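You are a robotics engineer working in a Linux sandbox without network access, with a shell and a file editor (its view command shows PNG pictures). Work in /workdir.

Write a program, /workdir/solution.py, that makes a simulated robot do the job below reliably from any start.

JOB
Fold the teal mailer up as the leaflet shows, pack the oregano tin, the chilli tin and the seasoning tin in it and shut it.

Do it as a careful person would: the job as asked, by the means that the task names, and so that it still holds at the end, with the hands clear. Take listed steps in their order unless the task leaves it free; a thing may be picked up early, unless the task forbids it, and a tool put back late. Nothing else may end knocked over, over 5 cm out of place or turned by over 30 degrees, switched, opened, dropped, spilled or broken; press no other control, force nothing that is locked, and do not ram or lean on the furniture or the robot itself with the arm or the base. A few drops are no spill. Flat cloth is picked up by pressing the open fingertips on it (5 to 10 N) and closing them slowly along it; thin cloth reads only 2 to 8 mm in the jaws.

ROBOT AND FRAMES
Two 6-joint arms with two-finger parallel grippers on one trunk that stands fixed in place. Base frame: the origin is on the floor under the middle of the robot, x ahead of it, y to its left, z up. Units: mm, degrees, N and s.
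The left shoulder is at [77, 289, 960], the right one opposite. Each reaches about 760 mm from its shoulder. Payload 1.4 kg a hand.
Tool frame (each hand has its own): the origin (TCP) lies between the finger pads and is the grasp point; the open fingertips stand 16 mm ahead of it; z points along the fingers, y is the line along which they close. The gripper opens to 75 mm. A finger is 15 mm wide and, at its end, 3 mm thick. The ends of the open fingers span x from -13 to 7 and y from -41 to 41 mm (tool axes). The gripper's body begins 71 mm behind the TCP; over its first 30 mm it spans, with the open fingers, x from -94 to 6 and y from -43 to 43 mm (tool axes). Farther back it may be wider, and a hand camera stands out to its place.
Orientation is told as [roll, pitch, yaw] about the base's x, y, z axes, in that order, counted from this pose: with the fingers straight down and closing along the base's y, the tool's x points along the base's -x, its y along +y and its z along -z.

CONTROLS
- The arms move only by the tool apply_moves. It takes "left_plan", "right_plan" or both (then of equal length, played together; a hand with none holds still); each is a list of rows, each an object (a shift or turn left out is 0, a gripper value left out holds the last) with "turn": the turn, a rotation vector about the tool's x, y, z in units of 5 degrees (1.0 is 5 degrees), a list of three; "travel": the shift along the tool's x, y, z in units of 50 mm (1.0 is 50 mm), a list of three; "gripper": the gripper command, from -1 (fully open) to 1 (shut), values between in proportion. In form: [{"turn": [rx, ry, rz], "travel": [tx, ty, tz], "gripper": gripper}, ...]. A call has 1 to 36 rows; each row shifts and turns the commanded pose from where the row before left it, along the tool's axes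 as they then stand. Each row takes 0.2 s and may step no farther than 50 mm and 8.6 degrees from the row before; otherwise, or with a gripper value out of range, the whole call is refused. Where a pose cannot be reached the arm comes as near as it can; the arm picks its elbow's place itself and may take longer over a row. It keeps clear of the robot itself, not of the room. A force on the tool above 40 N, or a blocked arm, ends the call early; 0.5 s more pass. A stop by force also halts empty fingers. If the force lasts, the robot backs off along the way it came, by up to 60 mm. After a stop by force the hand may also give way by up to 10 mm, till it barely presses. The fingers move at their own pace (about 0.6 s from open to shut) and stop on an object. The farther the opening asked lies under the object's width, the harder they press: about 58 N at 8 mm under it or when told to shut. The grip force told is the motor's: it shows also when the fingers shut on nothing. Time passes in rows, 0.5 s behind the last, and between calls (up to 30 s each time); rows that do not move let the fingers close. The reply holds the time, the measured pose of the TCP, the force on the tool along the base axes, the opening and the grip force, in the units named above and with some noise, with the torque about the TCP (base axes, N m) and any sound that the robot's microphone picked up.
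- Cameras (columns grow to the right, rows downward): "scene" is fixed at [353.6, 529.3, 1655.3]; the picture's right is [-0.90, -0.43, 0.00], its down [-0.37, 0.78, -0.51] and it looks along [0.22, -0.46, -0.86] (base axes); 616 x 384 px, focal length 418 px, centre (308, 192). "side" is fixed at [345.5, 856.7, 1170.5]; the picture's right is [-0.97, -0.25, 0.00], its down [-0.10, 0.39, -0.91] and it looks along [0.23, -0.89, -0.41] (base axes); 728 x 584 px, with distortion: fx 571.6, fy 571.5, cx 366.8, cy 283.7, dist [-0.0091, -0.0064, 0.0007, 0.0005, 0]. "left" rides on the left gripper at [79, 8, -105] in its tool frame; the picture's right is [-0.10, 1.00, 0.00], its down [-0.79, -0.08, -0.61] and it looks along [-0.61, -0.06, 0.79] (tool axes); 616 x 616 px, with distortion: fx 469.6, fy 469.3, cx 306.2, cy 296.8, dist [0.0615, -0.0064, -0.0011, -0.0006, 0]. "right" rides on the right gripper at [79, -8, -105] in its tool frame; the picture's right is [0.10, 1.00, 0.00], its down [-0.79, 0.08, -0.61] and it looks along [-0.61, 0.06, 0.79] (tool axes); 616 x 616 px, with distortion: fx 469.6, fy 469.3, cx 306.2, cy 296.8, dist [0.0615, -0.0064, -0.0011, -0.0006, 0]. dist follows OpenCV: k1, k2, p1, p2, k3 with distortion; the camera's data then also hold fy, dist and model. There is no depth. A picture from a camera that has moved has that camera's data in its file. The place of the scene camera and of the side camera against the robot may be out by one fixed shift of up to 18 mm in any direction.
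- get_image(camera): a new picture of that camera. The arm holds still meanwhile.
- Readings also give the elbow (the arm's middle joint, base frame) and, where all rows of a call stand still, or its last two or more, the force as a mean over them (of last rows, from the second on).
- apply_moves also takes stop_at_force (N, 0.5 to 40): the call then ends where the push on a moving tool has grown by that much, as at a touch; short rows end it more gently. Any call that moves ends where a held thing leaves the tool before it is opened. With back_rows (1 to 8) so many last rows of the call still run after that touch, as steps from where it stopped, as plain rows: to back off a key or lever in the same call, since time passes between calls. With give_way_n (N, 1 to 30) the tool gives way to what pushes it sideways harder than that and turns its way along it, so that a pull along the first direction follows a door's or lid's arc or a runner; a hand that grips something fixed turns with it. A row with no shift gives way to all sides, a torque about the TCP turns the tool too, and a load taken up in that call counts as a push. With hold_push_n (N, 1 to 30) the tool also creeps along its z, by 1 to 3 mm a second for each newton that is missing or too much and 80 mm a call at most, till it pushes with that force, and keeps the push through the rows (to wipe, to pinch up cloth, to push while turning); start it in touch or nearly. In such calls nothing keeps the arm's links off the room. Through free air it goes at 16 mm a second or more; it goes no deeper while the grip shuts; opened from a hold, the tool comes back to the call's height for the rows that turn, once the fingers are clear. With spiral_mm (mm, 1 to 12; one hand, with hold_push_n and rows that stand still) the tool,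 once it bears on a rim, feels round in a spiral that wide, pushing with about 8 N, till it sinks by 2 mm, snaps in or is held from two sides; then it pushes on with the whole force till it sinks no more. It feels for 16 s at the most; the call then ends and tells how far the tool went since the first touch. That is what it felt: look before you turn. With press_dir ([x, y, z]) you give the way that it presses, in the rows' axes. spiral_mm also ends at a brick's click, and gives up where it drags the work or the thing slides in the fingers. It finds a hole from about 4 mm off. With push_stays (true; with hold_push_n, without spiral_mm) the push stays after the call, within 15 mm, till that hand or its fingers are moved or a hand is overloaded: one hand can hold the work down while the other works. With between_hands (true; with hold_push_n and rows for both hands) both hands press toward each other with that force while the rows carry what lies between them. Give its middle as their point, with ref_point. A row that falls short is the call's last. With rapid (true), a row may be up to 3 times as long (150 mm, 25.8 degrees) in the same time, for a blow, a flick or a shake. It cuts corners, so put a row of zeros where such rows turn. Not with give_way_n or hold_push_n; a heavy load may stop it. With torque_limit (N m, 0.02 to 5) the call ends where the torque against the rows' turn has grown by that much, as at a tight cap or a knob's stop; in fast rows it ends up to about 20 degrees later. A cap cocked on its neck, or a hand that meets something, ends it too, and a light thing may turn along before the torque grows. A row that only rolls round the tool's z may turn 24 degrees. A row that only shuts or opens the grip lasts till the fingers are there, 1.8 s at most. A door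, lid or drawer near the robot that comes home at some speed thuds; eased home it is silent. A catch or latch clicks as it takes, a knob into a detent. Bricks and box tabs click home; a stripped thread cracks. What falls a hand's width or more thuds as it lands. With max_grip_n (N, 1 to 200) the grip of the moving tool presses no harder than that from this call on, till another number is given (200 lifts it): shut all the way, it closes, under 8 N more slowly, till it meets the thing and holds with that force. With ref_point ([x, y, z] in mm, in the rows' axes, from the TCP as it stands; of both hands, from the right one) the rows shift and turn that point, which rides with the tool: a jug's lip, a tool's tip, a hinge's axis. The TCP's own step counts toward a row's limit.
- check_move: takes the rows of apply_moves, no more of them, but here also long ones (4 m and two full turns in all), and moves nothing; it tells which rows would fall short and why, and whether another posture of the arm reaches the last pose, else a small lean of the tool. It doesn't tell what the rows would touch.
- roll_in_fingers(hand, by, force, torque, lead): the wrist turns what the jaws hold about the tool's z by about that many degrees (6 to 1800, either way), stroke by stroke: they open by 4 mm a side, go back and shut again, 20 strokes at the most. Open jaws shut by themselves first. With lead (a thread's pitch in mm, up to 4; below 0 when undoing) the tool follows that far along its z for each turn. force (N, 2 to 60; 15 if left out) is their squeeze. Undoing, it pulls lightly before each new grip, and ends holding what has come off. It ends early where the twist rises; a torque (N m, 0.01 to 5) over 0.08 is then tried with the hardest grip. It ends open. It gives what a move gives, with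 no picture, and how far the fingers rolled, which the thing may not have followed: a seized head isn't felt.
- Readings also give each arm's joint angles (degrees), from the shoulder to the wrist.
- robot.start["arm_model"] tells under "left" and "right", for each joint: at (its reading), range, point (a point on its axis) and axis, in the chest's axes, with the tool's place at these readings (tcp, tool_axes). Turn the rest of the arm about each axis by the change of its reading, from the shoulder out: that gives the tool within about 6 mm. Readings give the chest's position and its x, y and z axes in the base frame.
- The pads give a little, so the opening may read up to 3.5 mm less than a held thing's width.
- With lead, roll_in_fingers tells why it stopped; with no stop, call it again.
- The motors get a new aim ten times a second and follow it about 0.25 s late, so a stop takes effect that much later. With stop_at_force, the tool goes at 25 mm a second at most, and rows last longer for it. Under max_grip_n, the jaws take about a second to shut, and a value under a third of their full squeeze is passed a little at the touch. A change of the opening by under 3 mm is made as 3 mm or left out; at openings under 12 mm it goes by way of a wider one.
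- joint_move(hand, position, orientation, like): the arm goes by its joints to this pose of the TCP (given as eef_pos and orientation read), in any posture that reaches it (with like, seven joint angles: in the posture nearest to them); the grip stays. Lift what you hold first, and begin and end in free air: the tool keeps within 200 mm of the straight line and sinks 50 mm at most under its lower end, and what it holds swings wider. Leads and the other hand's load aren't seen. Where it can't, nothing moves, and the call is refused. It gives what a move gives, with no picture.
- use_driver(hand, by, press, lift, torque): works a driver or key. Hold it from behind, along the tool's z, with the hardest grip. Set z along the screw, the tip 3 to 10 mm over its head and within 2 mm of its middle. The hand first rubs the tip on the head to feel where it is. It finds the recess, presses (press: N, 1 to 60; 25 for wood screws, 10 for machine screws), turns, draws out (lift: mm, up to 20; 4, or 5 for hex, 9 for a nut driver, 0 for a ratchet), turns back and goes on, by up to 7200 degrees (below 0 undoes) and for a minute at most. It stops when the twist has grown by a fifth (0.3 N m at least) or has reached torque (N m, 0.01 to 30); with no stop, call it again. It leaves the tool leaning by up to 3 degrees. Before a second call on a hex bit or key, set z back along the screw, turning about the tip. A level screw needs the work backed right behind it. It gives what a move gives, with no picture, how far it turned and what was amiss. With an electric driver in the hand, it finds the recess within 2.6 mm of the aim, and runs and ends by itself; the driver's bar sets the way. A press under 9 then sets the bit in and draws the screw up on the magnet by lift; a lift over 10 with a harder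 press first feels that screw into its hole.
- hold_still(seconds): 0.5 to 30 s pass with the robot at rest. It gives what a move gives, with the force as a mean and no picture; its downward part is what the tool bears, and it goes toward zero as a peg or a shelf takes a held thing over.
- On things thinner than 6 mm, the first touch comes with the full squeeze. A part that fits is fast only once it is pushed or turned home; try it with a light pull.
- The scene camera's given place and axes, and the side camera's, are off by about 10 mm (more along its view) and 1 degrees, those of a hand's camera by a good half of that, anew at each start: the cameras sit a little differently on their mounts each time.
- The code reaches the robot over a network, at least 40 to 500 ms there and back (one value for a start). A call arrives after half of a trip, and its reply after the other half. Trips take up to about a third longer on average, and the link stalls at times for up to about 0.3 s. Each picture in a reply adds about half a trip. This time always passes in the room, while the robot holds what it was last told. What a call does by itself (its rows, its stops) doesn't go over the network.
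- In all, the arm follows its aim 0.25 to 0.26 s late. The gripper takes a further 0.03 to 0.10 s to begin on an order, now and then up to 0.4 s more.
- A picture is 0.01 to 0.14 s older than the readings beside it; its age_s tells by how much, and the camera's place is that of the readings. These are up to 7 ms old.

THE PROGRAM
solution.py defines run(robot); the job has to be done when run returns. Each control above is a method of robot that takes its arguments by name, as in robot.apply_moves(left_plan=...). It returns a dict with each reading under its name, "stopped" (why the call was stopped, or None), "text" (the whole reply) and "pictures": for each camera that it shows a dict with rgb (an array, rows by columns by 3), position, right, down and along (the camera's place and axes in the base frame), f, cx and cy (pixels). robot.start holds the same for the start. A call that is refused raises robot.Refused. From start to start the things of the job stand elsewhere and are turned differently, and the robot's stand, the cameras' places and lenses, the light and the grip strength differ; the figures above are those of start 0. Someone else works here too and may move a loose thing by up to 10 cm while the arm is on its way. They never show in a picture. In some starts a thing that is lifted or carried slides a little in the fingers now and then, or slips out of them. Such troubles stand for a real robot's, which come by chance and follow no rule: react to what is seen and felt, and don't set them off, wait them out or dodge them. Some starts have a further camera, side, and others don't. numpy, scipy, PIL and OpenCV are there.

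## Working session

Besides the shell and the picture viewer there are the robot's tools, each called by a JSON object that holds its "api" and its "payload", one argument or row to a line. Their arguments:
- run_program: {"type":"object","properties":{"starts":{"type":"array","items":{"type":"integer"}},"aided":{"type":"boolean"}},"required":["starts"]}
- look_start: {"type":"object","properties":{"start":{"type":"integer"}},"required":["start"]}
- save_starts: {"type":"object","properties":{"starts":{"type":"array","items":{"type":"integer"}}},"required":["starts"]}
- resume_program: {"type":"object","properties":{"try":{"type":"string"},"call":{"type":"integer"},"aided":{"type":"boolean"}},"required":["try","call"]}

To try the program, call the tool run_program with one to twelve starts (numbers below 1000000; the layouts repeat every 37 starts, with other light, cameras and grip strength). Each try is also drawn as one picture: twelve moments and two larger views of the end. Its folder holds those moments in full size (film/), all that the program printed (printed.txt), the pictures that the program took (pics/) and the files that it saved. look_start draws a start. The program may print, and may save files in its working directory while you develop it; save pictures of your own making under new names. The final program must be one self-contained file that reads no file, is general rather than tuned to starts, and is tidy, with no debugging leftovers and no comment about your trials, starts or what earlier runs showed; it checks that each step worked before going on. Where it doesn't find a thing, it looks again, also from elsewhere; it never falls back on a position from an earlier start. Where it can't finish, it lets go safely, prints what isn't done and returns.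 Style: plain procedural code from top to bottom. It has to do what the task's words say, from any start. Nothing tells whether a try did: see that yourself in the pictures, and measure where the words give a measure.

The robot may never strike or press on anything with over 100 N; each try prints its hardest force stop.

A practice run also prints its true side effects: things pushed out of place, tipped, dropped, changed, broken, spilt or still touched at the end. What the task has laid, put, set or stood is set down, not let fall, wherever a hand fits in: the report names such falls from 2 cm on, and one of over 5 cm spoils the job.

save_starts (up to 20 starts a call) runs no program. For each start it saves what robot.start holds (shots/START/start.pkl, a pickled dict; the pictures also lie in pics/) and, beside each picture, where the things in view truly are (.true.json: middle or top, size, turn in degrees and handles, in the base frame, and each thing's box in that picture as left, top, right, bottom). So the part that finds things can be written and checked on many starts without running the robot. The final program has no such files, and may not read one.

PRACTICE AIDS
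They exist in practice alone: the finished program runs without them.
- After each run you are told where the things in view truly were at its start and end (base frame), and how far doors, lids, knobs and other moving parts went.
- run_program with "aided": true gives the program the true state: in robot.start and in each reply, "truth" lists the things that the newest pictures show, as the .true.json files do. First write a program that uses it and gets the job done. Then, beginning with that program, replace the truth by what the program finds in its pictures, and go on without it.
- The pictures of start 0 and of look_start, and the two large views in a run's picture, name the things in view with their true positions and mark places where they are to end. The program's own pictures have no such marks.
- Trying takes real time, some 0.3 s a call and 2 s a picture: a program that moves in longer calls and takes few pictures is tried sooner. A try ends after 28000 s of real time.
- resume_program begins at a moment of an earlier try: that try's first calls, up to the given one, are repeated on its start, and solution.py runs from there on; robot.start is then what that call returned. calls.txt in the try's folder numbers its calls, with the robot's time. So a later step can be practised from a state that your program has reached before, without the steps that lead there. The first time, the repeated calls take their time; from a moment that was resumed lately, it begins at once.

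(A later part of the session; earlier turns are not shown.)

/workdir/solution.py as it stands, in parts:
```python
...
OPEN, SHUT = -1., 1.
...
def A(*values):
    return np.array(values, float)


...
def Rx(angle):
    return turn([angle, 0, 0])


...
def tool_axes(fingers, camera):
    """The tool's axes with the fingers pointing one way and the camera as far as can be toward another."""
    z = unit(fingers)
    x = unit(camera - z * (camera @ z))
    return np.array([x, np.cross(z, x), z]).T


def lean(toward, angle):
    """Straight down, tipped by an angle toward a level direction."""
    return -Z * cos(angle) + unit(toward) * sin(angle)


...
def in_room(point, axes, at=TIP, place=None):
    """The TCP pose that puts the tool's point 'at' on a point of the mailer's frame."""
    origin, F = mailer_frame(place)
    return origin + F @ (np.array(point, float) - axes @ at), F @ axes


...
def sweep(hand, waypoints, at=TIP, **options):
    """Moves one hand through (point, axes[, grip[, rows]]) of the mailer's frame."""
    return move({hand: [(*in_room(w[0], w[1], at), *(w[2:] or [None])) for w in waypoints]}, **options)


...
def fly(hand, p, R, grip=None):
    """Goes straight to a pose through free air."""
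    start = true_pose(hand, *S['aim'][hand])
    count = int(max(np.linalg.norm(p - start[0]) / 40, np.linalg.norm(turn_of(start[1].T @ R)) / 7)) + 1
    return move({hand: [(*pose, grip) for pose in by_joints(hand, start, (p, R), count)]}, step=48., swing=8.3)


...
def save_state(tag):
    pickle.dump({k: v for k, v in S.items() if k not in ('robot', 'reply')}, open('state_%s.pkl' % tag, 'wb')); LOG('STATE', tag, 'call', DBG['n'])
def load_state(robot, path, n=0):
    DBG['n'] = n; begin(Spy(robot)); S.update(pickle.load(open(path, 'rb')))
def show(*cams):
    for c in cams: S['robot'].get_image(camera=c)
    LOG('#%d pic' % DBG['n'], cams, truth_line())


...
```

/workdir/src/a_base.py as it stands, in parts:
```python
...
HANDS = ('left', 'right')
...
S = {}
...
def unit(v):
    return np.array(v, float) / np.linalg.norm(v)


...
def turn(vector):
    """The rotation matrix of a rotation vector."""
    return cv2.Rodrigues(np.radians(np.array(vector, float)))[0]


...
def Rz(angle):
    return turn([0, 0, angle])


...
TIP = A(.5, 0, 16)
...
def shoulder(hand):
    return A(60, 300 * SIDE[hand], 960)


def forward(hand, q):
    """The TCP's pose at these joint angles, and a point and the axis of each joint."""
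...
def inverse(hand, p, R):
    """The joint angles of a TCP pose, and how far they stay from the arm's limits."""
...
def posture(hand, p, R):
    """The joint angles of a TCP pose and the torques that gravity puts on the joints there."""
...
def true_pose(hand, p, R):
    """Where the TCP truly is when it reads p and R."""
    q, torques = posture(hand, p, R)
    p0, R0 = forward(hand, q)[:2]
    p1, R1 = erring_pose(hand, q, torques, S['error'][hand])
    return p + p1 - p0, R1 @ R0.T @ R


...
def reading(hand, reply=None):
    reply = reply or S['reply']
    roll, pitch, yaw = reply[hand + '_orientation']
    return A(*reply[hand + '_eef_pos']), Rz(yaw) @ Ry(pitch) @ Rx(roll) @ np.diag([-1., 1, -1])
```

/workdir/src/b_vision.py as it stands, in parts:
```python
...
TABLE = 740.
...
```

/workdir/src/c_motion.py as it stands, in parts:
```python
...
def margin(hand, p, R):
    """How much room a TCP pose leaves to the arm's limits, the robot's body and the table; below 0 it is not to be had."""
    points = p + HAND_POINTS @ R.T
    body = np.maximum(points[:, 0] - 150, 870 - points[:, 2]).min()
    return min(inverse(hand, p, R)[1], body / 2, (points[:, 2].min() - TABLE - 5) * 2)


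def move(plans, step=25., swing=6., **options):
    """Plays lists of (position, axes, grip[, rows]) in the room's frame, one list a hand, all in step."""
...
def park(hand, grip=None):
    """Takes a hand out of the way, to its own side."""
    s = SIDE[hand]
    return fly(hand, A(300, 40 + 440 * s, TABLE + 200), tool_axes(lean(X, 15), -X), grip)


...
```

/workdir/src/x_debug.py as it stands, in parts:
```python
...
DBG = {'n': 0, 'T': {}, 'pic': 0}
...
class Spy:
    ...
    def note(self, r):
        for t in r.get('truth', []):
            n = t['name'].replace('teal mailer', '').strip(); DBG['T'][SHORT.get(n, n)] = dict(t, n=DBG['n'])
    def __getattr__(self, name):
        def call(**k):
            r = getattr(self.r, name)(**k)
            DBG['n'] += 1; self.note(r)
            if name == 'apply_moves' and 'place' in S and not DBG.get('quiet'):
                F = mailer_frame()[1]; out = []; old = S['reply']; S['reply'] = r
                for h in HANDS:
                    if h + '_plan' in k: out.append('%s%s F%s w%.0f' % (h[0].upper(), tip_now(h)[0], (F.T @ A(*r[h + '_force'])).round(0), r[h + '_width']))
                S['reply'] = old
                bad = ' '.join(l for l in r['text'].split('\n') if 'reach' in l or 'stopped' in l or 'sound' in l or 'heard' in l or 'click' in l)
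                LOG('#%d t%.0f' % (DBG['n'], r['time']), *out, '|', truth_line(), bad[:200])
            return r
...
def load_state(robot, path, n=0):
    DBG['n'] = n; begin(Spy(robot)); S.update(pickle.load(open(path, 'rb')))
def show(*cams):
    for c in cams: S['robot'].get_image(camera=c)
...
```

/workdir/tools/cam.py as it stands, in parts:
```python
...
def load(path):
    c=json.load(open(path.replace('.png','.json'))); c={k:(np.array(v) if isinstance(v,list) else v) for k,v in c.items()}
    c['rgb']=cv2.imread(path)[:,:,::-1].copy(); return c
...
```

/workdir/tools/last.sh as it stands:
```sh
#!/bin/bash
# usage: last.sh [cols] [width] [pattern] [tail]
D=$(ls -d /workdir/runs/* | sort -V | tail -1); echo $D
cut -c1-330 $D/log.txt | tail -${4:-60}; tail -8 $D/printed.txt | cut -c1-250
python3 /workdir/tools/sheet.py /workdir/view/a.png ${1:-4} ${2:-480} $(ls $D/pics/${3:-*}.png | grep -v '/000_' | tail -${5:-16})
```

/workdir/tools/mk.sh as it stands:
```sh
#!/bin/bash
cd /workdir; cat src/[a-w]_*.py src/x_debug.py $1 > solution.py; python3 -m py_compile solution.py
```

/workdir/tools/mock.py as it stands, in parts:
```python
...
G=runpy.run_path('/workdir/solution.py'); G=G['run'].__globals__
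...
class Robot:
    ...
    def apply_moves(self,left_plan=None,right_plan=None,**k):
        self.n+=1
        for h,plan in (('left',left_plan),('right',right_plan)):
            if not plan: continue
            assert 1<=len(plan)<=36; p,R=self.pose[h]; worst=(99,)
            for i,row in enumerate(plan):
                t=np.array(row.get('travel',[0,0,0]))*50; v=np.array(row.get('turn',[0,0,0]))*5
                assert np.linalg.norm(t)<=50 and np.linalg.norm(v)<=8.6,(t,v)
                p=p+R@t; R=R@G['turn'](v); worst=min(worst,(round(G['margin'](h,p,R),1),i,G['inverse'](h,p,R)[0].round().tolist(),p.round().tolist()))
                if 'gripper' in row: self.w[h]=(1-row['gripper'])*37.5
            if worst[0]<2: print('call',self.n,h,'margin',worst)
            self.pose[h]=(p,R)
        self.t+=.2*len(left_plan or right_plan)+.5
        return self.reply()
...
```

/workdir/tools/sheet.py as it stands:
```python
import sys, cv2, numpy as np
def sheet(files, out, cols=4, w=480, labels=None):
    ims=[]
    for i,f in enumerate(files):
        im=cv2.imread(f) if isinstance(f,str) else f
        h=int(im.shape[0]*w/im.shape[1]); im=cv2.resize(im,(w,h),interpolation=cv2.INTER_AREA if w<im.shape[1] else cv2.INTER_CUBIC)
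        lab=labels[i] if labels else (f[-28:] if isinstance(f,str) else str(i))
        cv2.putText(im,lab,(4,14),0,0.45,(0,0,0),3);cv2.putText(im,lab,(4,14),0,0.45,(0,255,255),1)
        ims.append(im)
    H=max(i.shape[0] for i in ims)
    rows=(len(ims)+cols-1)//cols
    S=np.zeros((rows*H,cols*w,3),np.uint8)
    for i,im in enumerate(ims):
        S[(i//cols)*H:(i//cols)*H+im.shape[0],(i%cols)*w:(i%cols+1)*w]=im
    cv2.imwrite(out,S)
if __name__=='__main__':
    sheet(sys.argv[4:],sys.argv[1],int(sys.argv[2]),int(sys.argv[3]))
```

{"api": "run_program", "payload": {
  "starts": [12],
  "aided": true
}}

```text
start 12: the program ran to its end; ended at 116 s after 57 calls; force stops 0; side effects: none; picture: runs/011_start12/film.png
truly, at the start (base frame, mm): teal mailer middle [379.0, 58.0, 741.0], turned -66.0 degrees; oregano tin middle [316.0, -319.0, 753.0], turned -66.0 degrees; teal mailer inside top [383.0, 60.0, 743.0], turned -66.0 degrees; chilli tin middle [390.0, -296.0, 753.0], turned -83.0 degrees; seasoning tin middle [465.0, -273.0, 753.0], turned -69.0 degrees; teal mailer front wall middle [297.0, 21.0, 741.0], turned to 0.0 degrees (shut 90.0, open 0.0); teal mailer left front ear middle [248.0, 132.0, 741.0], turned to -0.0 degrees (shut 90.0, open 0.0); teal mailer left outer wall middle [326.0, 177.0, 741.0], turned to -0.0 degrees (shut 90.0, open 0.0); teal mailer right front ear middle [348.0, -89.0, 741.0], turned to -0.0 degrees (shut 90.0, open 0.0); teal mailer left wall top middle [312.0, 209.0, 741.0], turned to 0.0 degrees (shut 90.0, open 0.0); narrow packing tray middle [390.0, -296.0, 745.0], turned -73.0 degrees; teal mailer right outer wall middle [433.0, -60.0, 741.0], turned to -0.0 degrees (shut 90.0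, open 0.0); teal mailer back wall middle [462.0, 96.0, 741.0], turned to -0.0 degrees (shut 90.0, open 0.0); teal mailer left inner wall middle [297.0, 240.0, 741.0], turned to 0.0 degrees (shut 90.0, open 0.0); teal mailer left back ear middle [411.0, 206.0, 741.0], turned to 0.0 degrees (shut 90.0, open 0.0); teal mailer right wall top middle [447.0, -92.0, 741.0], turned to 0.0 degrees (shut 90.0, open 0.0)
truly, at the end (base frame, mm): teal mailer middle [379.0, 58.0, 741.0], turned -66.0 degrees; oregano tin middle [316.0, -319.0, 753.0], turned -66.0 degrees; teal mailer inside top [383.0, 60.0, 743.0], turned -66.0 degrees; chilli tin middle [390.0, -296.0, 753.0], turned -83.0 degrees; seasoning tin middle [465.0, -273.0, 753.0], turned -69.0 degrees; narrow packing tray middle [390.0, -296.0, 745.0], turned -73.0 degrees; teal mailer left inner wall middle [297.0, 240.0, 741.0], turned to 0.0 degrees (shut 90.0, open 0.0); teal mailer left wall top middle [312.0, 209.0, 741.0], turned to 0.0 degrees (shut 90.0, open 0.0); teal mailer right front ear middle [348.0, -89.0, 741.0], turned to -0.0 degrees (shut 90.0, open 0.0); letter p block middle [582.0, 633.0, 753.0], turned -98.0 degrees; teal mailer right inner wall middle [461.0, -123.0, 741.0], turned to 0.0 degrees (shut 90.0, open 0.0); teal mailer left back ear middle [411.0, 206.0, 741.0], turned to 0.0 degrees (shut 90.0, open 0.0); teal mailer left outer wall middle [326.0, 177.0, 741.0], turned to -0.0 degrees (shut 90.0, open 0.0); teal mailer right wall top middle [447.0, -92.0, 741.0], turned to 0.0 degrees (shut 90.0, open 0.0); teal mailer left lid wing middle [498.0, 233.0, 741.0], turned to 0.0 degrees (shut 90.0, open 0.0); letter z block middle [582.0, 697.0, 753.0], turned -170.0 degrees
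truly, parts that move: teal mailer front wall turns from 90 (shut) to 0 (open) degrees: 0 at the start, 0 to 0 on the way, 0 at the end; teal mailer left front ear turns from 90 (shut) to 0 (open) degrees: -0 at the start, -0 to -0 on the way, -0 at the end; teal mailer left outer wall turns from 90 (shut) to 0 (open) degrees: -0 at the start, -0 to -0 on the way, -0 at the end; teal mailer right front ear turns from 90 (shut) to 0 (open) degrees: -0 at the start, -0 to -0 on the way, -0 at the end; teal mailer left wall top turns from 90 (shut) to 0 (open) degrees: 0 at the start, 0 to 0 on the way, 0 at the end; teal mailer right outer wall turns from 90 (shut) to 0 (open) degrees: -0 at the start, -0 to -0 on the way, -0 at the end; teal mailer back wall turns from 90 (shut) to 0 (open) degrees: -0 at the start, -0 to -0 on the way, -0 at the end; teal mailer left inner wall turns from 90 (shut) to 0 (open) degrees: 0 at the start, 0 to 0 on the way, 0 at the end
```

```bash
cd /workdir; cut -c1-220 runs/011_start12/log.txt | awk 'NR<3 || /True|False|^\[|no fit|STATE/ || NR==14 || NR==28'
```

```text
coarse [380.  72. -65.] M[379  58 741] y-66 t0 
fine [376.6  42.  -64.8] 131 189
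cal left 167 182 [0.5 0.6 0.6 0.4 0.9 0.9 0.7 0.8 0.7 0.6 1.1 0.6]
left True 46.90988278388977
[ -0.01   0.31  -0.14   2.28   1.18   0.43  -0.01  -0.     0.     0.    -0.01  -0.     0.     0.06   0.09   0.67   0.36   0.08   4.79 -21.89  -2.02  -0.33  -0.82   0.64  -3.22  -0.65  -1.28   0.02   0.01   0.  ]
cal right 136 138 [0.3 1.1 0.8 0.5 0.7 0.7 1.1 0.9 0.9 1.1 0.6 4.4]
right True 43.44877052307129
[  0.01   0.31  -0.8    3.43   0.32   1.74  -0.01   0.    -0.     0.01   0.01  -0.    -0.     0.03  -0.07   1.39   0.44   0.09  14.02 -22.15  -6.2   -0.31  -0.32   0.89   1.34   2.96   1.22  -0.13  -0.36  -0.05]
STATE cal call 57
```

```bash
cd /workdir
cat > exp/e6.py <<'E'


def hover(hand, point, axes, grip=SHUT):
    return fly(hand, *in_room(point, axes), grip)


def run(robot):
    load_state(robot, '/workdir/runs/011_start12/state_cal.pkl', 57)
    H = tool_axes(lean(A(-.55, 1, 0), 40), A(.55, -1, 0))
    hover('right', (-40, -25, 60), H); sweep('right', [((-40, -25, 10), H), ((-40, -25, -15), H, None, 3)])
    W = lambda a: Rx(-a) @ tool_axes(lean(X, 28), -X)
    hover('left', (-104, 236, 70), W(12)); sweep('left', [((-104, 234, 10), W(12)), ((-104, 233, -1), W(12), None, 3)]); show('left')
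    sweep('left', [((-102, 205, 0), W(12), None, 5)])
    for y, z, a in ((203, 25, 12), (196, 55, 18), (180, 88, 22), (155, 118, 24), (120, 140, 24), (80, 148, 20), (45, 140, 15), (15, 120, 10)):
        sweep('left', [((-100, y, z), W(a), None, 4)]); show('side')
    sweep('left', [((-100, 90, 170), W(15)), ((-130, 190, 170), W(15)), ((-200, 220, 170), W(15))]); show('side', 'scene')
    save_state('a')
E
tools/mk.sh exp/e6.py; python3 tools/mock.py 12
```

```text
call 3 left margin (np.float64(-49.5), 9, [44.0, 86.0, 14.0, 62.0, 59.0, -8.0], [476.0, -217.0, 775.0])
call 4 left margin (np.float64(-46.9), 0, [45.0, 88.0, 14.0, 60.0, 59.0, -8.0], [470.0, -218.0, 756.0])
call 6 left margin (np.float64(-40.9), 0, [46.0, 93.0, 14.0, 55.0, 60.0, -6.0], [448.0, -223.0, 710.0])
call 7 left margin (np.float64(-40.9), 3, [48.0, 90.0, 14.0, 57.0, 60.0, -4.0], [437.0, -236.0, 741.0])
call 9 left margin (np.float64(-45.5), 3, [47.0, 88.0, 14.0, 60.0, 55.0, -3.0], [440.0, -238.0, 770.0])
call 11 left margin (np.float64(-48.5), 3, [46.0, 85.0, 14.0, 63.0, 51.0, -1.0], [436.0, -243.0, 805.0])
call 13 left margin (np.float64(-49.6), 3, [47.0, 82.0, 14.0, 65.0, 50.0, 1.0], [424.0, -253.0, 840.0])
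call 15 left margin (np.float64(-49.2), 0, [48.0, 81.0, 14.0, 65.0, 50.0, 1.0], [418.0, -257.0, 848.0])
call 17 left margin (np.float64(-47.6), 0, [51.0, 79.0, 14.0, 66.0, 51.0, 4.0], [392.0, -273.0, 876.0])
call 19 left margin (np.float64(-45.0), 0, [55.0, 76.0, 14.0, 66.0, 56.0, 7.0], [360.0, -291.0, 892.0])
call 21 left margin (np.float64(-42.1), 0, [59.0, 76.0, 14.0, 65.0, 62.0, 9.0], [327.0, -307.0, 893.0])
call 23 left margin (np.float64(-51.3), 3, [54.0, 74.0, 14.0, 69.0, 59.0, 3.0], [382.0, -282.0, 911.0])
sim time 23.60000000000001 calls 25
```

```bash
cd /workdir; python3 - <<'E'
s=open('src/x_debug.py').read()
s=s.replace("S.update(pickle.load(open(path, 'rb')))","S.update(pickle.load(open(path, 'rb')))\n    if 'pose' in vars(robot): robot.pose = dict(S['aim']); DBG['follow'] = 1")
open('src/x_debug.py','w').write(s)
s=open('tools/mock.py').read()
s=s.replace("(round(G['margin'](h,p,R),1)","(round(float(G['margin'](h,p,R)),1)")
open('tools/mock.py','w').write(s)
E
tools/mk.sh exp/e6.py; python3 tools/mock.py 12
```

```text
call 23 left margin (0.1, 12, [-12.0, 49.0, 49.0, 88.0, 59.0, -76.0], [498.0, 342.0, 927.0])
sim time 23.60000000000001 calls 25
```

{"api": "resume_program", "payload": {
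  "try": "runs/011_start12",
  "call": 57,
  "aided": true
}}

```text
start 12: the program ran to its end; ended at 151 s after 25 calls; force stops 0; side effects: gift is still touched; picture: runs/012_start12/film.png
truly, at the start (base frame, mm): teal mailer middle [379.0, 58.0, 741.0], turned -66.0 degrees; oregano tin middle [316.0, -319.0, 753.0], turned -66.0 degrees; teal mailer inside top [383.0, 60.0, 743.0], turned -66.0 degrees; chilli tin middle [390.0, -296.0, 753.0], turned -83.0 degrees; seasoning tin middle [465.0, -273.0, 753.0], turned -69.0 degrees; teal mailer front wall middle [297.0, 21.0, 741.0], turned to 0.0 degrees (shut 90.0, open 0.0); teal mailer left front ear middle [248.0, 132.0, 741.0], turned to -0.0 degrees (shut 90.0, open 0.0); teal mailer left outer wall middle [326.0, 177.0, 741.0], turned to -0.0 degrees (shut 90.0, open 0.0); teal mailer right front ear middle [348.0, -89.0, 741.0], turned to -0.0 degrees (shut 90.0, open 0.0); teal mailer left wall top middle [312.0, 209.0, 741.0], turned to 0.0 degrees (shut 90.0, open 0.0); narrow packing tray middle [390.0, -296.0, 745.0], turned -73.0 degrees; teal mailer right outer wall middle [433.0, -60.0, 741.0], turned to -0.0 degrees (shut 90.0, open 0.0); teal mailer back wall middle [462.0, 96.0, 741.0], turned to -0.0 degrees (shut 90.0, open 0.0); teal mailer left inner wall middle [297.0, 240.0, 741.0], turned to 0.0 degrees (shut 90.0, open 0.0); teal mailer left back ear middle [411.0, 206.0, 741.0], turned to 0.0 degrees (shut 90.0, open 0.0); teal mailer right wall top middle [447.0, -92.0, 741.0], turned to 0.0 degrees (shut 90.0, open 0.0)
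truly, at the end (base frame, mm): teal mailer middle [384.0, 65.0, 741.0], turned -66.0 degrees; oregano tin middle [316.0, -319.0, 753.0], turned -66.0 degrees; teal mailer inside top [387.0, 66.0, 743.0], turned -66.0 degrees; chilli tin middle [390.0, -296.0, 753.0], turned -83.0 degrees; seasoning tin middle [465.0, -273.0, 753.0], turned -69.0 degrees; teal mailer front wall middle [301.0, 29.0, 742.0], turned to 0.0 degrees (shut 90.0, open 0.0); teal mailer left outer wall middle [332.0, 184.0, 742.0], turned to 0.0 degrees (shut 90.0, open 0.0); teal mailer left front ear middle [253.0, 140.0, 742.0], turned to 0.0 degrees (shut 90.0, open 0.0); teal mailer back wall middle [467.0, 101.0, 742.0], turned to 0.0 degrees (shut 90.0, open 0.0); teal mailer left wall top middle [318.0, 216.0, 742.0], turned to -0.0 degrees (shut 90.0, open 0.0); teal mailer left back ear middle [417.0, 211.0, 742.0], turned to 0.0 degrees (shut 90.0, open 0.0); teal mailer right front ear middle [350.0, -82.0, 742.0], turned to 0.0 degrees (shut 90.0, open 0.0); teal mailer left inner wall middle [304.0, 247.0, 742.0], turned to -0.0 degrees (shut 90.0, open 0.0); teal mailer right outer wall middle [436.0, -54.0, 742.0], turned to 0.0 degrees (shut 90.0, open 0.0); teal mailer right back ear middle [514.0, -11.0, 742.0], turned to 0.0 degrees (shut 90.0, open 0.0); teal mailer right wall top middle [450.0, -86.0, 742.0], turned to -0.0 degrees (shut 90.0, open 0.0)
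truly, parts that move: teal mailer front wall turns from 90 (shut) to 0 (open) degrees: 0 at the start, 0 to 0 on the way, 0 at the end; teal mailer left front ear turns from 90 (shut) to 0 (open) degrees: -0 at the start, -0 to -0 on the way, 0 at the end; teal mailer left outer wall turns from 90 (shut) to 0 (open) degrees: -0 at the start, -0 to -0 on the way, 0 at the end; teal mailer right front ear turns from 90 (shut) to 0 (open) degrees: -0 at the start, -0 to -0 on the way, 0 at the end; teal mailer left wall top turns from 90 (shut) to 0 (open) degrees: 0 at the start, 0 to 0 on the way, -0 at the end; teal mailer right outer wall turns from 90 (shut) to 0 (open) degrees: -0 at the start, -0 to -0 on the way, 0 at the end; teal mailer back wall turns from 90 (shut) to 0 (open) degrees: -0 at the start, -0 to -0 on the way, 0 at the end; teal mailer left inner wall turns from 90 (shut) to 0 (open) degrees: 0 at the start, 0 to 0 on the way, -0 at the end
```

```bash
cd /workdir; tools/last.sh 4 480 '*' 40 12
```

```text
/workdir/runs/012_start12
#58 t120 R[-39.9 -23.8  61.4] F[ 3. -5.  1.] w0 | M[379  58 741] y-66 t0  
#59 t121 R[-46.  -14.2   3.3] F[ 0. -2.  5.] w0 | M[384  65 742] y-66 t0  
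#60 t124 L[-105.9  236.    69.7] F[ -5. -12.   0.] w0 | M[384  65 741] y-66 t0  
#61 t126 L[-104.9  235.     2.2] F[-1. -1.  1.] w0 | M[384  65 741] y-66 t0  
#62 pic ('left',) M[384  65 742] y-66 t0 
#63 t129 L[-102.6  224.2    4.5] F[-0.  4.  1.] w0 | M[384  65 741] y-66 t0  
#64 t130 L[-102.8  204.9   20.7] F[ 1.  4. -2.] w0 | M[384  65 741] y-66 t0  
#65 pic ('side',) M[384  65 741] y-66 t0 
#66 t132 L[-101.2  195.7   55.2] F[-2. -7.  0.] w0 | M[384  65 741] y-66 t0  
#67 pic ('side',) M[384  65 741] y-66 t0 
#68 t135 L[-102.   179.7   84.5] F[ 1.  2. -1.] w0 | M[384  65 741] y-66 t0  
#69 pic ('side',) M[384  65 741] y-66 t0 
#70 t137 L[-102.6  156.   114.7] F[ 2.  6. -0.] w0 | M[384  65 741] y-66 t0  
#71 pic ('side',) M[384  65 741] y-66 t0 
#72 t139 L[-103.4  120.4  138.3] F[ 0.  2. -1.] w0 | M[384  65 741] y-66 t0  
#73 pic ('side',) M[384  65 741] y-66 t0 
#74 t141 L[-99.8  80.2 145.8] F[ 2.  6. -0.] w0 | M[384  65 741] y-66 t0  
#75 pic ('side',) M[384  65 741] y-66 t0 
#76 t143 L[-101.1   43.6  139.3] F[1. 4. 1.] w0 | M[384  65 741] y-66 t0  
#77 pic ('side',) M[384  65 741] y-66 t0 
#78 t146 L[-99.8  14.6 120.3] F[2. 5. 0.] w0 | M[384  65 741] y-66 t0  
#79 pic ('side',) M[384  65 741] y-66 t0 
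#80 t150 L[-197.1  232.9  169.8] F[ 1. -2. -1.] w0 | M[384  65 741] y-66 t0  
#82 pic ('side', 'scene') M[384  65 741] y-66 t0 
STATE a call 82
```

View /workdir/view/a.png

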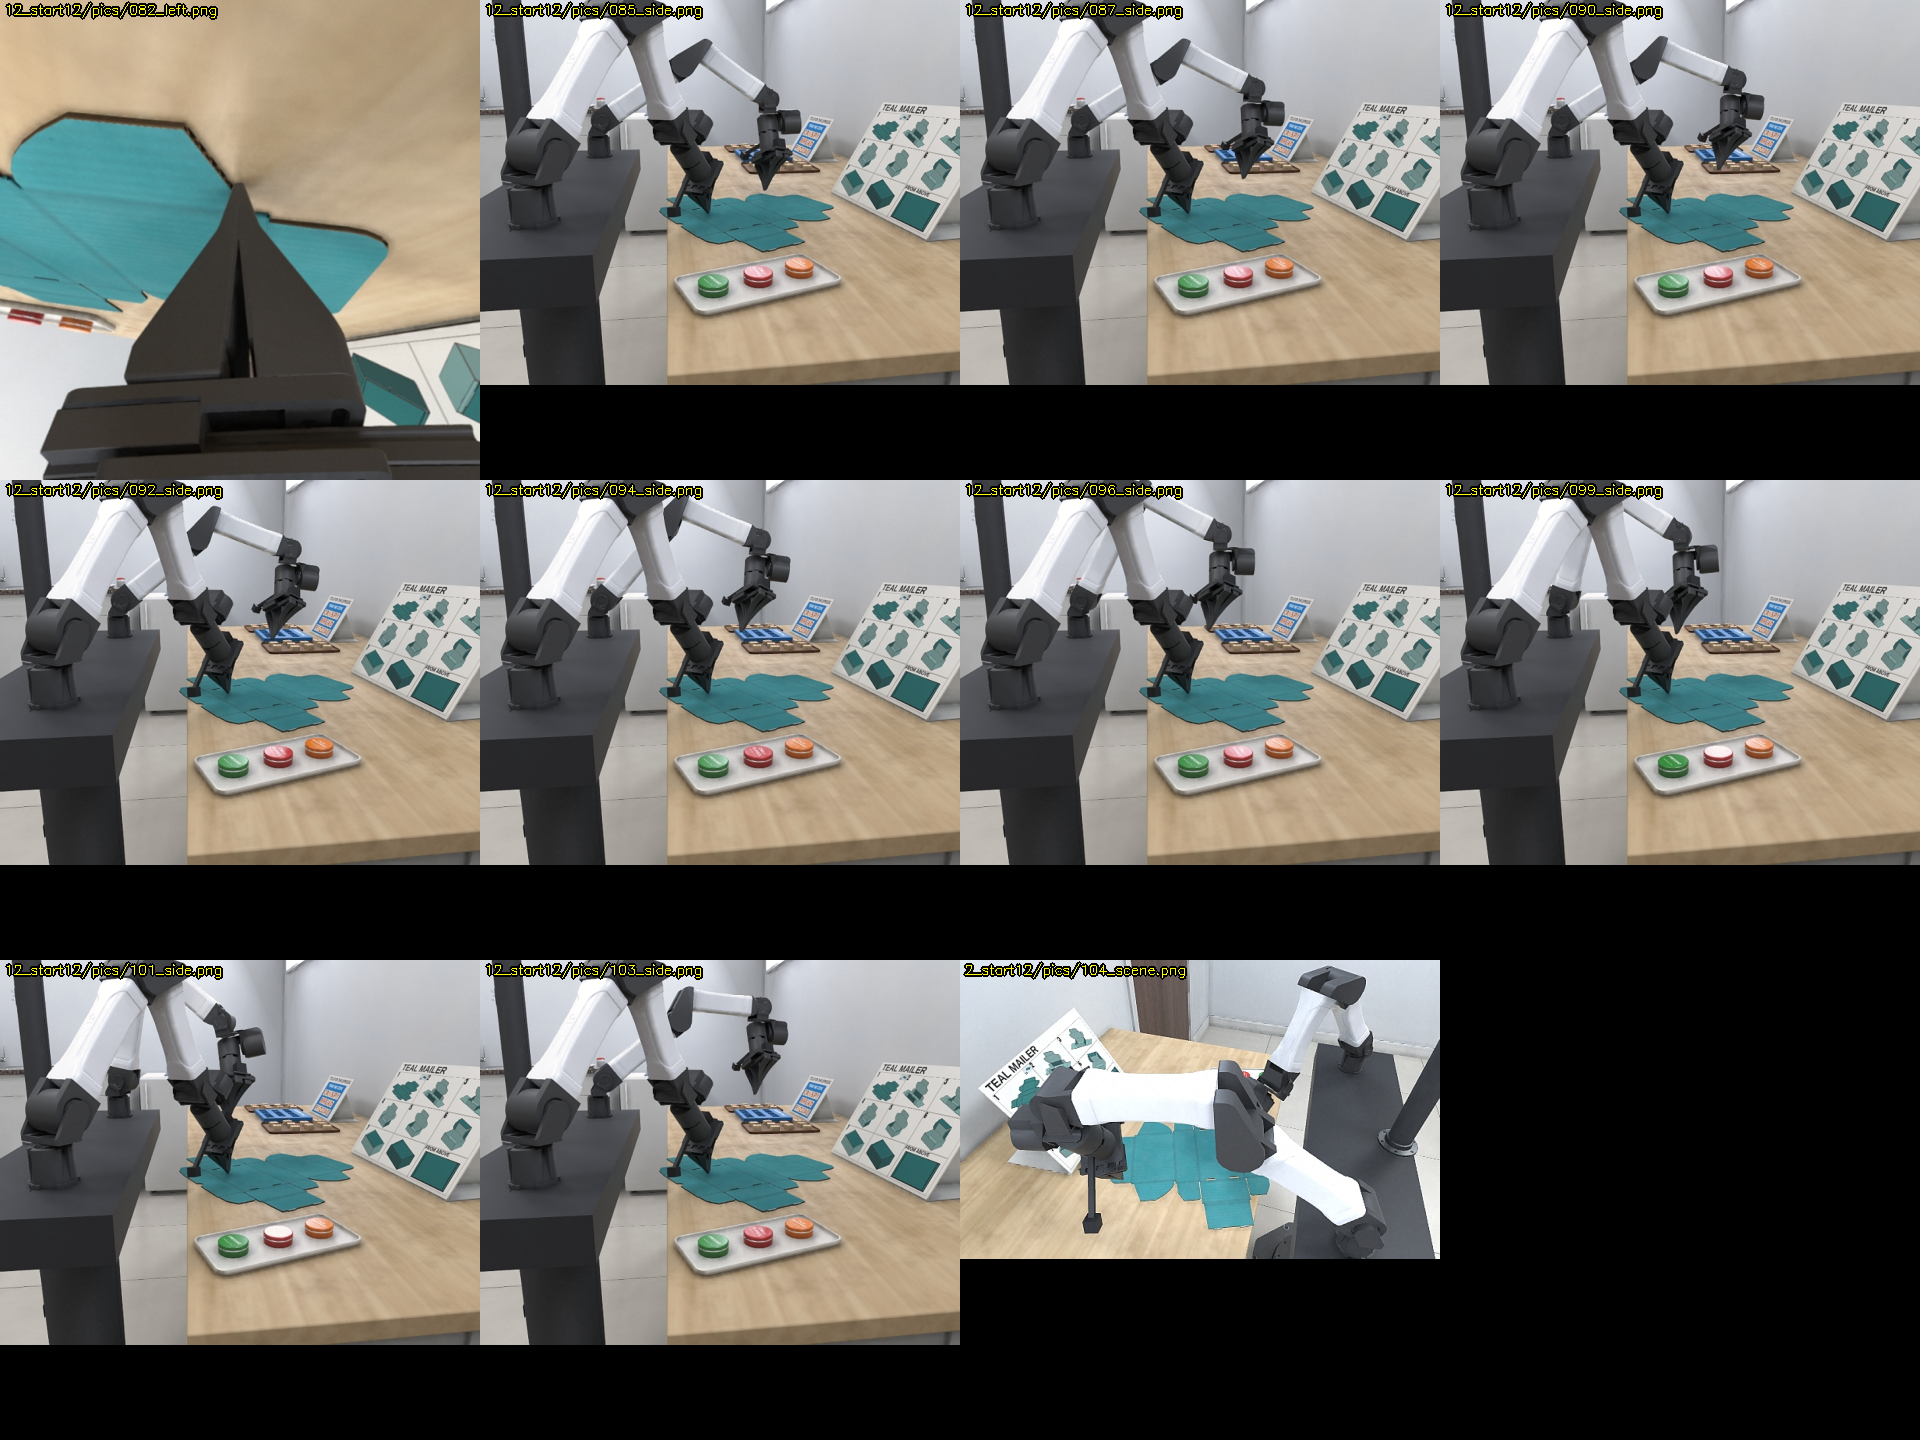

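```bash
cd /workdir; cat > an/a4.py <<'E'
import pickle
exec(open('src/a_base.py').read())
np.set_printoptions(precision=2,suppress=True,linewidth=200)
for s in (27,6,4):
  for h in HANDS:
    DQ=[];TAU=[];G=[]
    for hh,r,pic,_,(p,R) in pickle.load(open(f'runs/009_start{s}/data.pkl','rb')):
        if hh!=h or 'reach' in r['text']: continue
        q,g=posture(h,*reading(h,r)); qc=inverse(h,p,R)[0]
        if abs(q-qc).max()>2.5: continue
        tcp,T,pts,ax=forward(h,q); f=A(*r[h+'_force']); m=A(*r[h+'_wrist_torque'])
        TAU.append(np.cross(ax,(tcp-pts)/1000)@f+ax@m); DQ.append(q-qc); G.append(g)
    DQ=np.array(DQ);TAU=np.array(TAU)
    k=[np.polyfit(DQ[:,j],TAU[:,j],1) for j in range(6)]
    print(s,h,len(DQ),'K Nm/rad',np.array([a[0] for a in k])*57.3,'c',np.array([a[1] for a in k]),'corr',np.array([np.corrcoef(DQ[:,j],TAU[:,j])[0,1] for j in range(6)]),'|tau|',abs(TAU).mean(0),'dq sd',DQ.std(0))
E
python3 an/a4.py
```

```text
27 left 21 K Nm/rad [ 45.8  -40.84 178.94 -38.32   0.35  17.87] c [ 0.07  0.17  0.1   0.22 -0.04 -0.04] corr [ 0.42 -0.52  0.5  -0.18  0.01  0.51] |tau| [0.41 0.49 1.5  1.05 0.12 0.12] dq sd [0.25 0.41 0.27 0.32 0.27 0.27]
27 right 19 K Nm/rad [ 30.67 -22.54  89.87 -54.04   7.52  17.02] c [ 0.07  0.2   0.02  0.16 -0.01 -0.06] corr [ 0.25 -0.28  0.43 -0.44  0.18  0.53] |tau| [0.28 0.53 1.32 0.88 0.17 0.15] dq sd [0.17 0.43 0.41 0.47 0.28 0.33]
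6 left 22 K Nm/rad [ -14.23  -43.18  113.9  -107.89    5.37    6.2 ] c [ 0.15  0.25 -0.02  0.21 -0.07  0.  ] corr [-0.07 -0.38  0.48 -0.5   0.19  0.1 ] |tau| [0.44 0.81 2.08 1.58 0.14 0.21] dq sd [0.15 0.49 0.55 0.48 0.31 0.22]
6 right 22 K Nm/rad [  5.81 -55.82  88.04 -45.21  21.78  20.96] c [-0.12  0.47  0.24  0.11  0.04  0.06] corr [ 0.03 -0.38  0.3  -0.2   0.32  0.35] |tau| [0.71 0.94 2.38 1.85 0.24 0.24] dq sd [0.21 0.45 0.5  0.53 0.25 0.28]
4 left 22 K Nm/rad [ 11.16 -40.93 154.1  -19.34  -0.2    5.71] c [ 0.04  0.22  0.19  0.26 -0.02  0.02] corr [ 0.06 -0.37  0.51 -0.07 -0.01  0.16] |tau| [0.3  0.63 1.69 1.16 0.1  0.12] dq sd [0.14 0.37 0.35 0.28 0.3  0.25]
4 right 22 K Nm/rad [ 41.55 -23.9   82.52 -35.71   2.96   0.25] c [0.02 0.12 0.54 0.15 0.03 0.07] corr [ 0.19 -0.26  0.37 -0.26  0.05  0.  ] |tau| [0.57 0.72 1.89 1.37 0.2  0.18] dq sd [0.19 0.52 0.55 0.67 0.27 0.2 ]
```

```bash
cd /workdir; python3 - <<'E'
s=open('src/x_debug.py').read()
s=s.replace("            DBG['n'] += 1; self.note(r)\n","""            DBG['n'] += 1; self.note(r)
            if name == 'apply_moves':
                for h in HANDS:
                    p, R = S['aim'][h] if DBG.get('last') is None or DBG['last'][h][0] is not S['aim'][h] else DBG['last'][h][1]
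                    for row in k.get(h + '_plan', []): p, R = p + R @ A(*row['travel']) * 50, R @ turn(A(*row['turn']) * 5)
                    DBG.setdefault('rec', []).append((DBG['n'], h, h + '_plan' in k, p, R, {a: b for a, b in r.items() if a.startswith(h)}, r['stopped']))
                pickle.dump(DBG['rec'], open('rec.pkl', 'wb'))
""").replace(" if DBG.get('last') is None or DBG['last'][h][0] is not S['aim'][h] else DBG['last'][h][1]","")
open('src/x_debug.py','w').write(s)
E
cat > exp/e7.py <<'E'


def run(robot):
    load_state(robot, '/workdir/runs/011_start12/state_cal.pkl', 57)
    for hand, p in (('right', A(470, -120, TABLE)), ('right', A(300, -170, TABLE)), ('left', A(420, 360, TABLE))):
        t = unit((p - shoulder(hand)) * (1, 1, 0))
        p = p - (0, 0, 0)
        for az, a, cam in ((0, 35, 180), (90, 30, 180), (-90, 30, 150), (0, 0, 180), (0, 25, 110)):
            R = tool_axes(lean(Rz(az) @ t, a), Rz(cam) @ t)
            q = p + (A(100, -60, 0) if p[0] == 470 else A(0, 0, 0))
            if margin(hand, q - R @ TIP, R) < 3: continue
            fly(hand, q + 50 * Z - R @ TIP, R, SHUT)
            for z in (4, -14, -28, 20): move({hand: [(q + z * Z - R @ TIP, R, None, 4)]})
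        park(hand)
E
tools/mk.sh exp/e7.py; python3 tools/mock.py 12; python3 - <<'E'
import pickle
exec(open('/workdir/src/a_base.py').read())
np.set_printoptions(precision=1,suppress=True)
F=Rz(-64.8); R=F@tool_axes(lean(A(-.55,1,0),40),A(.55,-1,0)); tip=A(376.6,42,740)+F@A(-40,-25,0); p=tip-R@TIP
q=inverse('right',p,R)[0]; _,T,pts,ax=forward('right',q); J=np.cross(ax,(tip-pts)/1000).T
for K in ([80,80,80,10,10,10],[80,80,80,40,10,10],[80,80,80,20,20,20],[80,80,80,40,15,15]):
    for mu in (0,.3,.5): 
        d=F.T@J@np.diag(1/A(*K))@J.T@F@A(.48*mu,-.87*mu,1)*1000; print(K,mu,d*18.3/d[2],'N',round(18.3/d[2],1))
E
```

```text
call 12 right margin (-1.0, 4, [21.0, -17.0, 154.0, 12.0, 92.0, -1.0], [290.0, -217.0, 848.0])
sim time 95.89999999999993 calls 63
[80, 80, 80, 10, 10, 10] 0 [-9.5 17.9 18.3] N 3.6
[80, 80, 80, 10, 10, 10] 0.3 [-8.1 15.5 18.3] N 5.4
[80, 80, 80, 10, 10, 10] 0.5 [-6.  12.  18.3] N 8.0
[80, 80, 80, 40, 10, 10] 0 [-7.7 14.5 18.3] N 4.8
[80, 80, 80, 40, 10, 10] 0.3 [-6.6 12.8 18.3] N 6.5
[80, 80, 80, 40, 10, 10] 0.5 [-5.3 10.6 18.3] N 8.7
[80, 80, 80, 20, 20, 20] 0 [-8.4 15.9 18.3] N 4.3
[80, 80, 80, 20, 20, 20] 0.3 [-7.2 13.8 18.3] N 6.1
[80, 80, 80, 20, 20, 20] 0.5 [-5.6 11.1 18.3] N 8.4
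[80, 80, 80, 40, 15, 15] 0 [-7.7 14.6 18.3] N 4.8
[80, 80, 80, 40, 15, 15] 0.3 [-6.6 12.8 18.3] N 6.5
[80, 80, 80, 40, 15, 15] 0.5 [-5.3 10.6 18.3] N 8.7
```

{"api": "resume_program", "payload": {
  "try": "runs/011_start12",
  "call": 57,
  "aided": true
}}

```text
start 12: the program ran to its end; ended at 230 s after 63 calls; force stops 1, the hardest at 41 N; side effects: none; picture: runs/013_start12/film.png
truly, at the start (base frame, mm): teal mailer middle [379.0, 58.0, 741.0], turned -66.0 degrees; oregano tin middle [316.0, -319.0, 753.0], turned -66.0 degrees; teal mailer inside top [383.0, 60.0, 743.0], turned -66.0 degrees; chilli tin middle [390.0, -296.0, 753.0], turned -83.0 degrees; seasoning tin middle [465.0, -273.0, 753.0], turned -69.0 degrees; teal mailer front wall middle [297.0, 21.0, 741.0], turned to 0.0 degrees (shut 90.0, open 0.0); teal mailer left front ear middle [248.0, 132.0, 741.0], turned to -0.0 degrees (shut 90.0, open 0.0); teal mailer left outer wall middle [326.0, 177.0, 741.0], turned to -0.0 degrees (shut 90.0, open 0.0); teal mailer right front ear middle [348.0, -89.0, 741.0], turned to -0.0 degrees (shut 90.0, open 0.0); teal mailer left wall top middle [312.0, 209.0, 741.0], turned to 0.0 degrees (shut 90.0, open 0.0); narrow packing tray middle [390.0, -296.0, 745.0], turned -73.0 degrees; teal mailer right outer wall middle [433.0, -60.0, 741.0], turned to -0.0 degrees (shut 90.0, open 0.0); teal mailer back wall middle [462.0, 96.0, 741.0], turned to -0.0 degrees (shut 90.0, open 0.0); teal mailer left inner wall middle [297.0, 240.0, 741.0], turned to 0.0 degrees (shut 90.0, open 0.0); teal mailer left back ear middle [411.0, 206.0, 741.0], turned to 0.0 degrees (shut 90.0, open 0.0); teal mailer right wall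 top middle [447.0, -92.0, 741.0], turned to 0.0 degrees (shut 90.0, open 0.0)
truly, at the end (base frame, mm): teal mailer middle [379.0, 58.0, 741.0], turned -66.0 degrees; oregano tin middle [316.0, -319.0, 753.0], turned -66.0 degrees; teal mailer inside top [383.0, 60.0, 743.0], turned -66.0 degrees; chilli tin middle [390.0, -296.0, 753.0], turned -83.0 degrees; seasoning tin middle [465.0, -273.0, 753.0], turned -69.0 degrees; narrow packing tray middle [390.0, -296.0, 745.0], turned -73.0 degrees; teal mailer left inner wall middle [297.0, 240.0, 741.0], turned to 0.0 degrees (shut 90.0, open 0.0); teal mailer left wall top middle [312.0, 209.0, 741.0], turned to 0.0 degrees (shut 90.0, open 0.0); letter p block middle [582.0, 633.0, 753.0], turned -98.0 degrees; teal mailer right front ear middle [348.0, -89.0, 741.0], turned to -0.0 degrees (shut 90.0, open 0.0); teal mailer right inner wall middle [461.0, -123.0, 741.0], turned to 0.0 degrees (shut 90.0, open 0.0); teal mailer left back ear middle [411.0, 206.0, 741.0], turned to 0.0 degrees (shut 90.0, open 0.0); teal mailer left outer wall middle [326.0, 177.0, 741.0], turned to -0.0 degrees (shut 90.0, open 0.0); teal mailer left lid wing middle [498.0, 233.0, 741.0], turned to 0.0 degrees (shut 90.0, open 0.0); teal mailer right wall top middle [447.0, -92.0, 741.0], turned to 0.0 degrees (shut 90.0, open 0.0); letter z block middle [582.0, 697.0, 753.0], turned -170.0 degrees
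truly, parts that move: teal mailer front wall turns from 90 (shut) to 0 (open) degrees: 0 at the start, 0 to 0 on the way, 0 at the end; teal mailer left front ear turns from 90 (shut) to 0 (open) degrees: -0 at the start, -0 to -0 on the way, -0 at the end; teal mailer left outer wall turns from 90 (shut) to 0 (open) degrees: -0 at the start, -0 to -0 on the way, -0 at the end; teal mailer right front ear turns from 90 (shut) to 0 (open) degrees: -0 at the start, -0 to -0 on the way, -0 at the end; teal mailer left wall top turns from 90 (shut) to 0 (open) degrees: 0 at the start, 0 to 0 on the way, 0 at the end; teal mailer right outer wall turns from 90 (shut) to 0 (open) degrees: -0 at the start, -0 to -0 on the way, -0 at the end; teal mailer back wall turns from 90 (shut) to 0 (open) degrees: -0 at the start, -0 to -0 on the way, -0 at the end; teal mailer left inner wall turns from 90 (shut) to 0 (open) degrees: 0 at the start, 0 to 0 on the way, 0 at the end
```

```bash
cd /workdir; cat > an/a5.py <<'E'
import pickle,glob
exec(open('src/a_base.py').read())
np.set_printoptions(precision=2,suppress=True,linewidth=200)
D=sorted(glob.glob('runs/*'))[-1]
st=pickle.load(open('runs/011_start12/state_cal.pkl','rb')); S.update(st)
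rows=[]
for n,h,mv,p,R,r,stp in pickle.load(open(D+'/rec.pkl','rb')):
    if not mv: continue
    pt,Rt=true_pose(h,p,R); zc=(pt+Rt@TIP)[2]-740
    if zc>-5: continue
    q=inverse(h,*reading(h,r))[0]; dq=q-inverse(h,p,R)[0]; tcp,T,pts,ax=forward(h,q); J=np.cross(ax,(tcp+T@TIP-pts)/1000).T
    p2,R2=true_pose(h,*reading(h,r)); f=A(*r[h+'_force'])
    rows.append((J,np.radians(dq),f)); print(n,h[0],'d',p2+R2@TIP-pt-Rt@TIP,'z %.1f'%((p2+R2@TIP)[2]-740),'dq',dq,'F',f)
def res(x):
    K=np.r_[80,np.exp(x)]; out=[]
    for J,dq,f in rows:
        M=J.T/K[:,None]; g=np.linalg.lstsq(M,dq,rcond=None)[0]; out.append(np.degrees(dq-M@g))
    return np.concatenate(out)
r=least_squares(res,np.log([80,80,20,10,10])); print('K',np.exp(r.x),np.sqrt((r.fun**2).mean()))
Tq=np.array([J.T@f for J,dq,f in rows]); Q=np.array([dq for J,dq,f in rows]); print('K by force',(Tq*Tq).sum(0)/(Tq*Q).sum(0))
E
python3 an/a5.py | cut -c1-150
```

```text
60 r d [ 2.83  1.64 13.59] z -0.4 dq [ 0.25 -1.57 -0.68  1.84  0.47  0.06] F [-3.9 -1.5  6.5]
61 r d [ 2.64  1.24 26.28] z -1.7 dq [ 0.19 -3.5  -0.56  3.65  0.44  0.01] F [-7.7 -2.7 11.9]
65 r d [ 0.34  2.54 11.81] z -2.2 dq [ 0.26 -1.55 -0.07  1.23 -0.06 -0.4 ] F [-2.3  0.1  4.2]
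66 r d [-0.08  4.36 24.42] z -3.6 dq [ 0.19 -3.18 -0.09  2.86 -0.85 -0.36] F [-8.  -1.7 10.5]
71 r d [ -1.05 -26.36  78.97] z 65.0 dq [ -4.66 -28.18  -5.17  35.81  -0.13  -1.31] F [-0.2 -0.9  1.2]
72 r d [ -1.05 -26.36  92.97] z 65.0 dq [ -4.69 -33.77  -5.16  41.38  -0.14  -1.33] F [ 0.3 -1.2  1.6]
76 r d [-0.77  0.9  10.59] z -3.4 dq [ 0.02 -1.68 -0.23  2.19 -0.34 -0.07] F [-3.  -2.   7.4]
77 r d [-1.06  1.29 23.44] z -4.6 dq [-0.5  -3.25 -0.88  5.33 -1.25  0.11] F [-1.2 -2.4 16.2]
81 r d [-0.3   1.13 39.38] z 25.4 dq [ 0.16 -6.46 -1.09  7.39  0.01 -0.01] F [-0.6 -0.7  0.7]
82 r d [-0.3   1.13 53.38] z 25.4 dq [ 0.14 -8.93 -1.14  9.9   0.02 -0.03] F [-0.6  0.   1.2]
86 r d [ 2.4   2.13 10.12] z -3.9 dq [ 0.39 -1.61 -0.71  1.93  0.52  0.28] F [-2.6 -2.   8.3]
87 r d [ 1.72  2.4  23.1 ] z -4.9 dq [ 0.49 -4.05 -0.83  4.47  0.53  0.28] F [-3.1 -2.6 16.5]
91 r d [ 1.32  3.27 32.83] z 18.8 dq [  0.76 -10.81  -1.41  11.75   0.46   0.32] F [ 0.2 -0.3  0.9]
92 r d [ 1.32  3.27 46.83] z 18.8 dq [  0.73 -15.9   -1.45  16.87   0.45   0.29] F [0.3 0.1 1. ]
97 l d [ 0.04  0.2  13.94] z -0.1 dq [ 0.02 -3.33 -0.14  3.37  0.06  0.04] F [-10.9  -1.4  19.9]
98 l d [-3.48 -0.07 29.63] z 1.6 dq [-0.22 -7.59  0.26  7.61 -0.29 -0.09] F [-0.8 -0.2  2. ]
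102 l d [ 2.65  1.36 11.66] z -2.3 dq [ 0.09 -1.29 -0.59  1.62  0.67  0.05] F [-3.5 -0.8  8.5]
103 l d [ 2.63  1.54 24.84] z -3.2 dq [ 0.48 -2.62 -1.11  4.1   1.57  0.03] F [-4.2 -2.1 13.1]
107 l d [ 2.41  1.17 12.99] z -1.0 dq [-0.01 -1.99  0.04  1.08  0.05  0.38] F [-4.1 -0.1  8.6]
108 l d [ 2.92  0.92 26.3 ] z -1.7 dq [-0.39 -3.1  -0.99  3.88 -0.87  0.82] F [ 1.2  4.8 11.7]
112 l d [ 3.2   1.7  10.51] z -3.5 dq [-0.16 -1.32 -0.59  1.3  -0.02  0.13] F [-3.8 -0.1  8.7]
113 l d [ 3.29  1.88 23.53] z -4.5 dq [-0.16 -3.04 -0.97  3.48 -0.01  0.12] F [-5.   0.1 15.1]
117 l d [ 3.43  2.56 12.07] z -1.9 dq [ 0.08 -2.22 -0.18  1.43  0.85  0.16] F [-8.8 -3.  18.7]
118 l d [ 3.43  2.88 24.43] z -3.6 dq [ 1.15 -4.68 -0.09  3.72  3.1   0.26] F [-14.2  -6.6  31.4]
K [0. 0. 0. 0. 0.] 0.6316927709631128
K by force [70.83 69.33 91.89 29.46 33.79 71.85]
```

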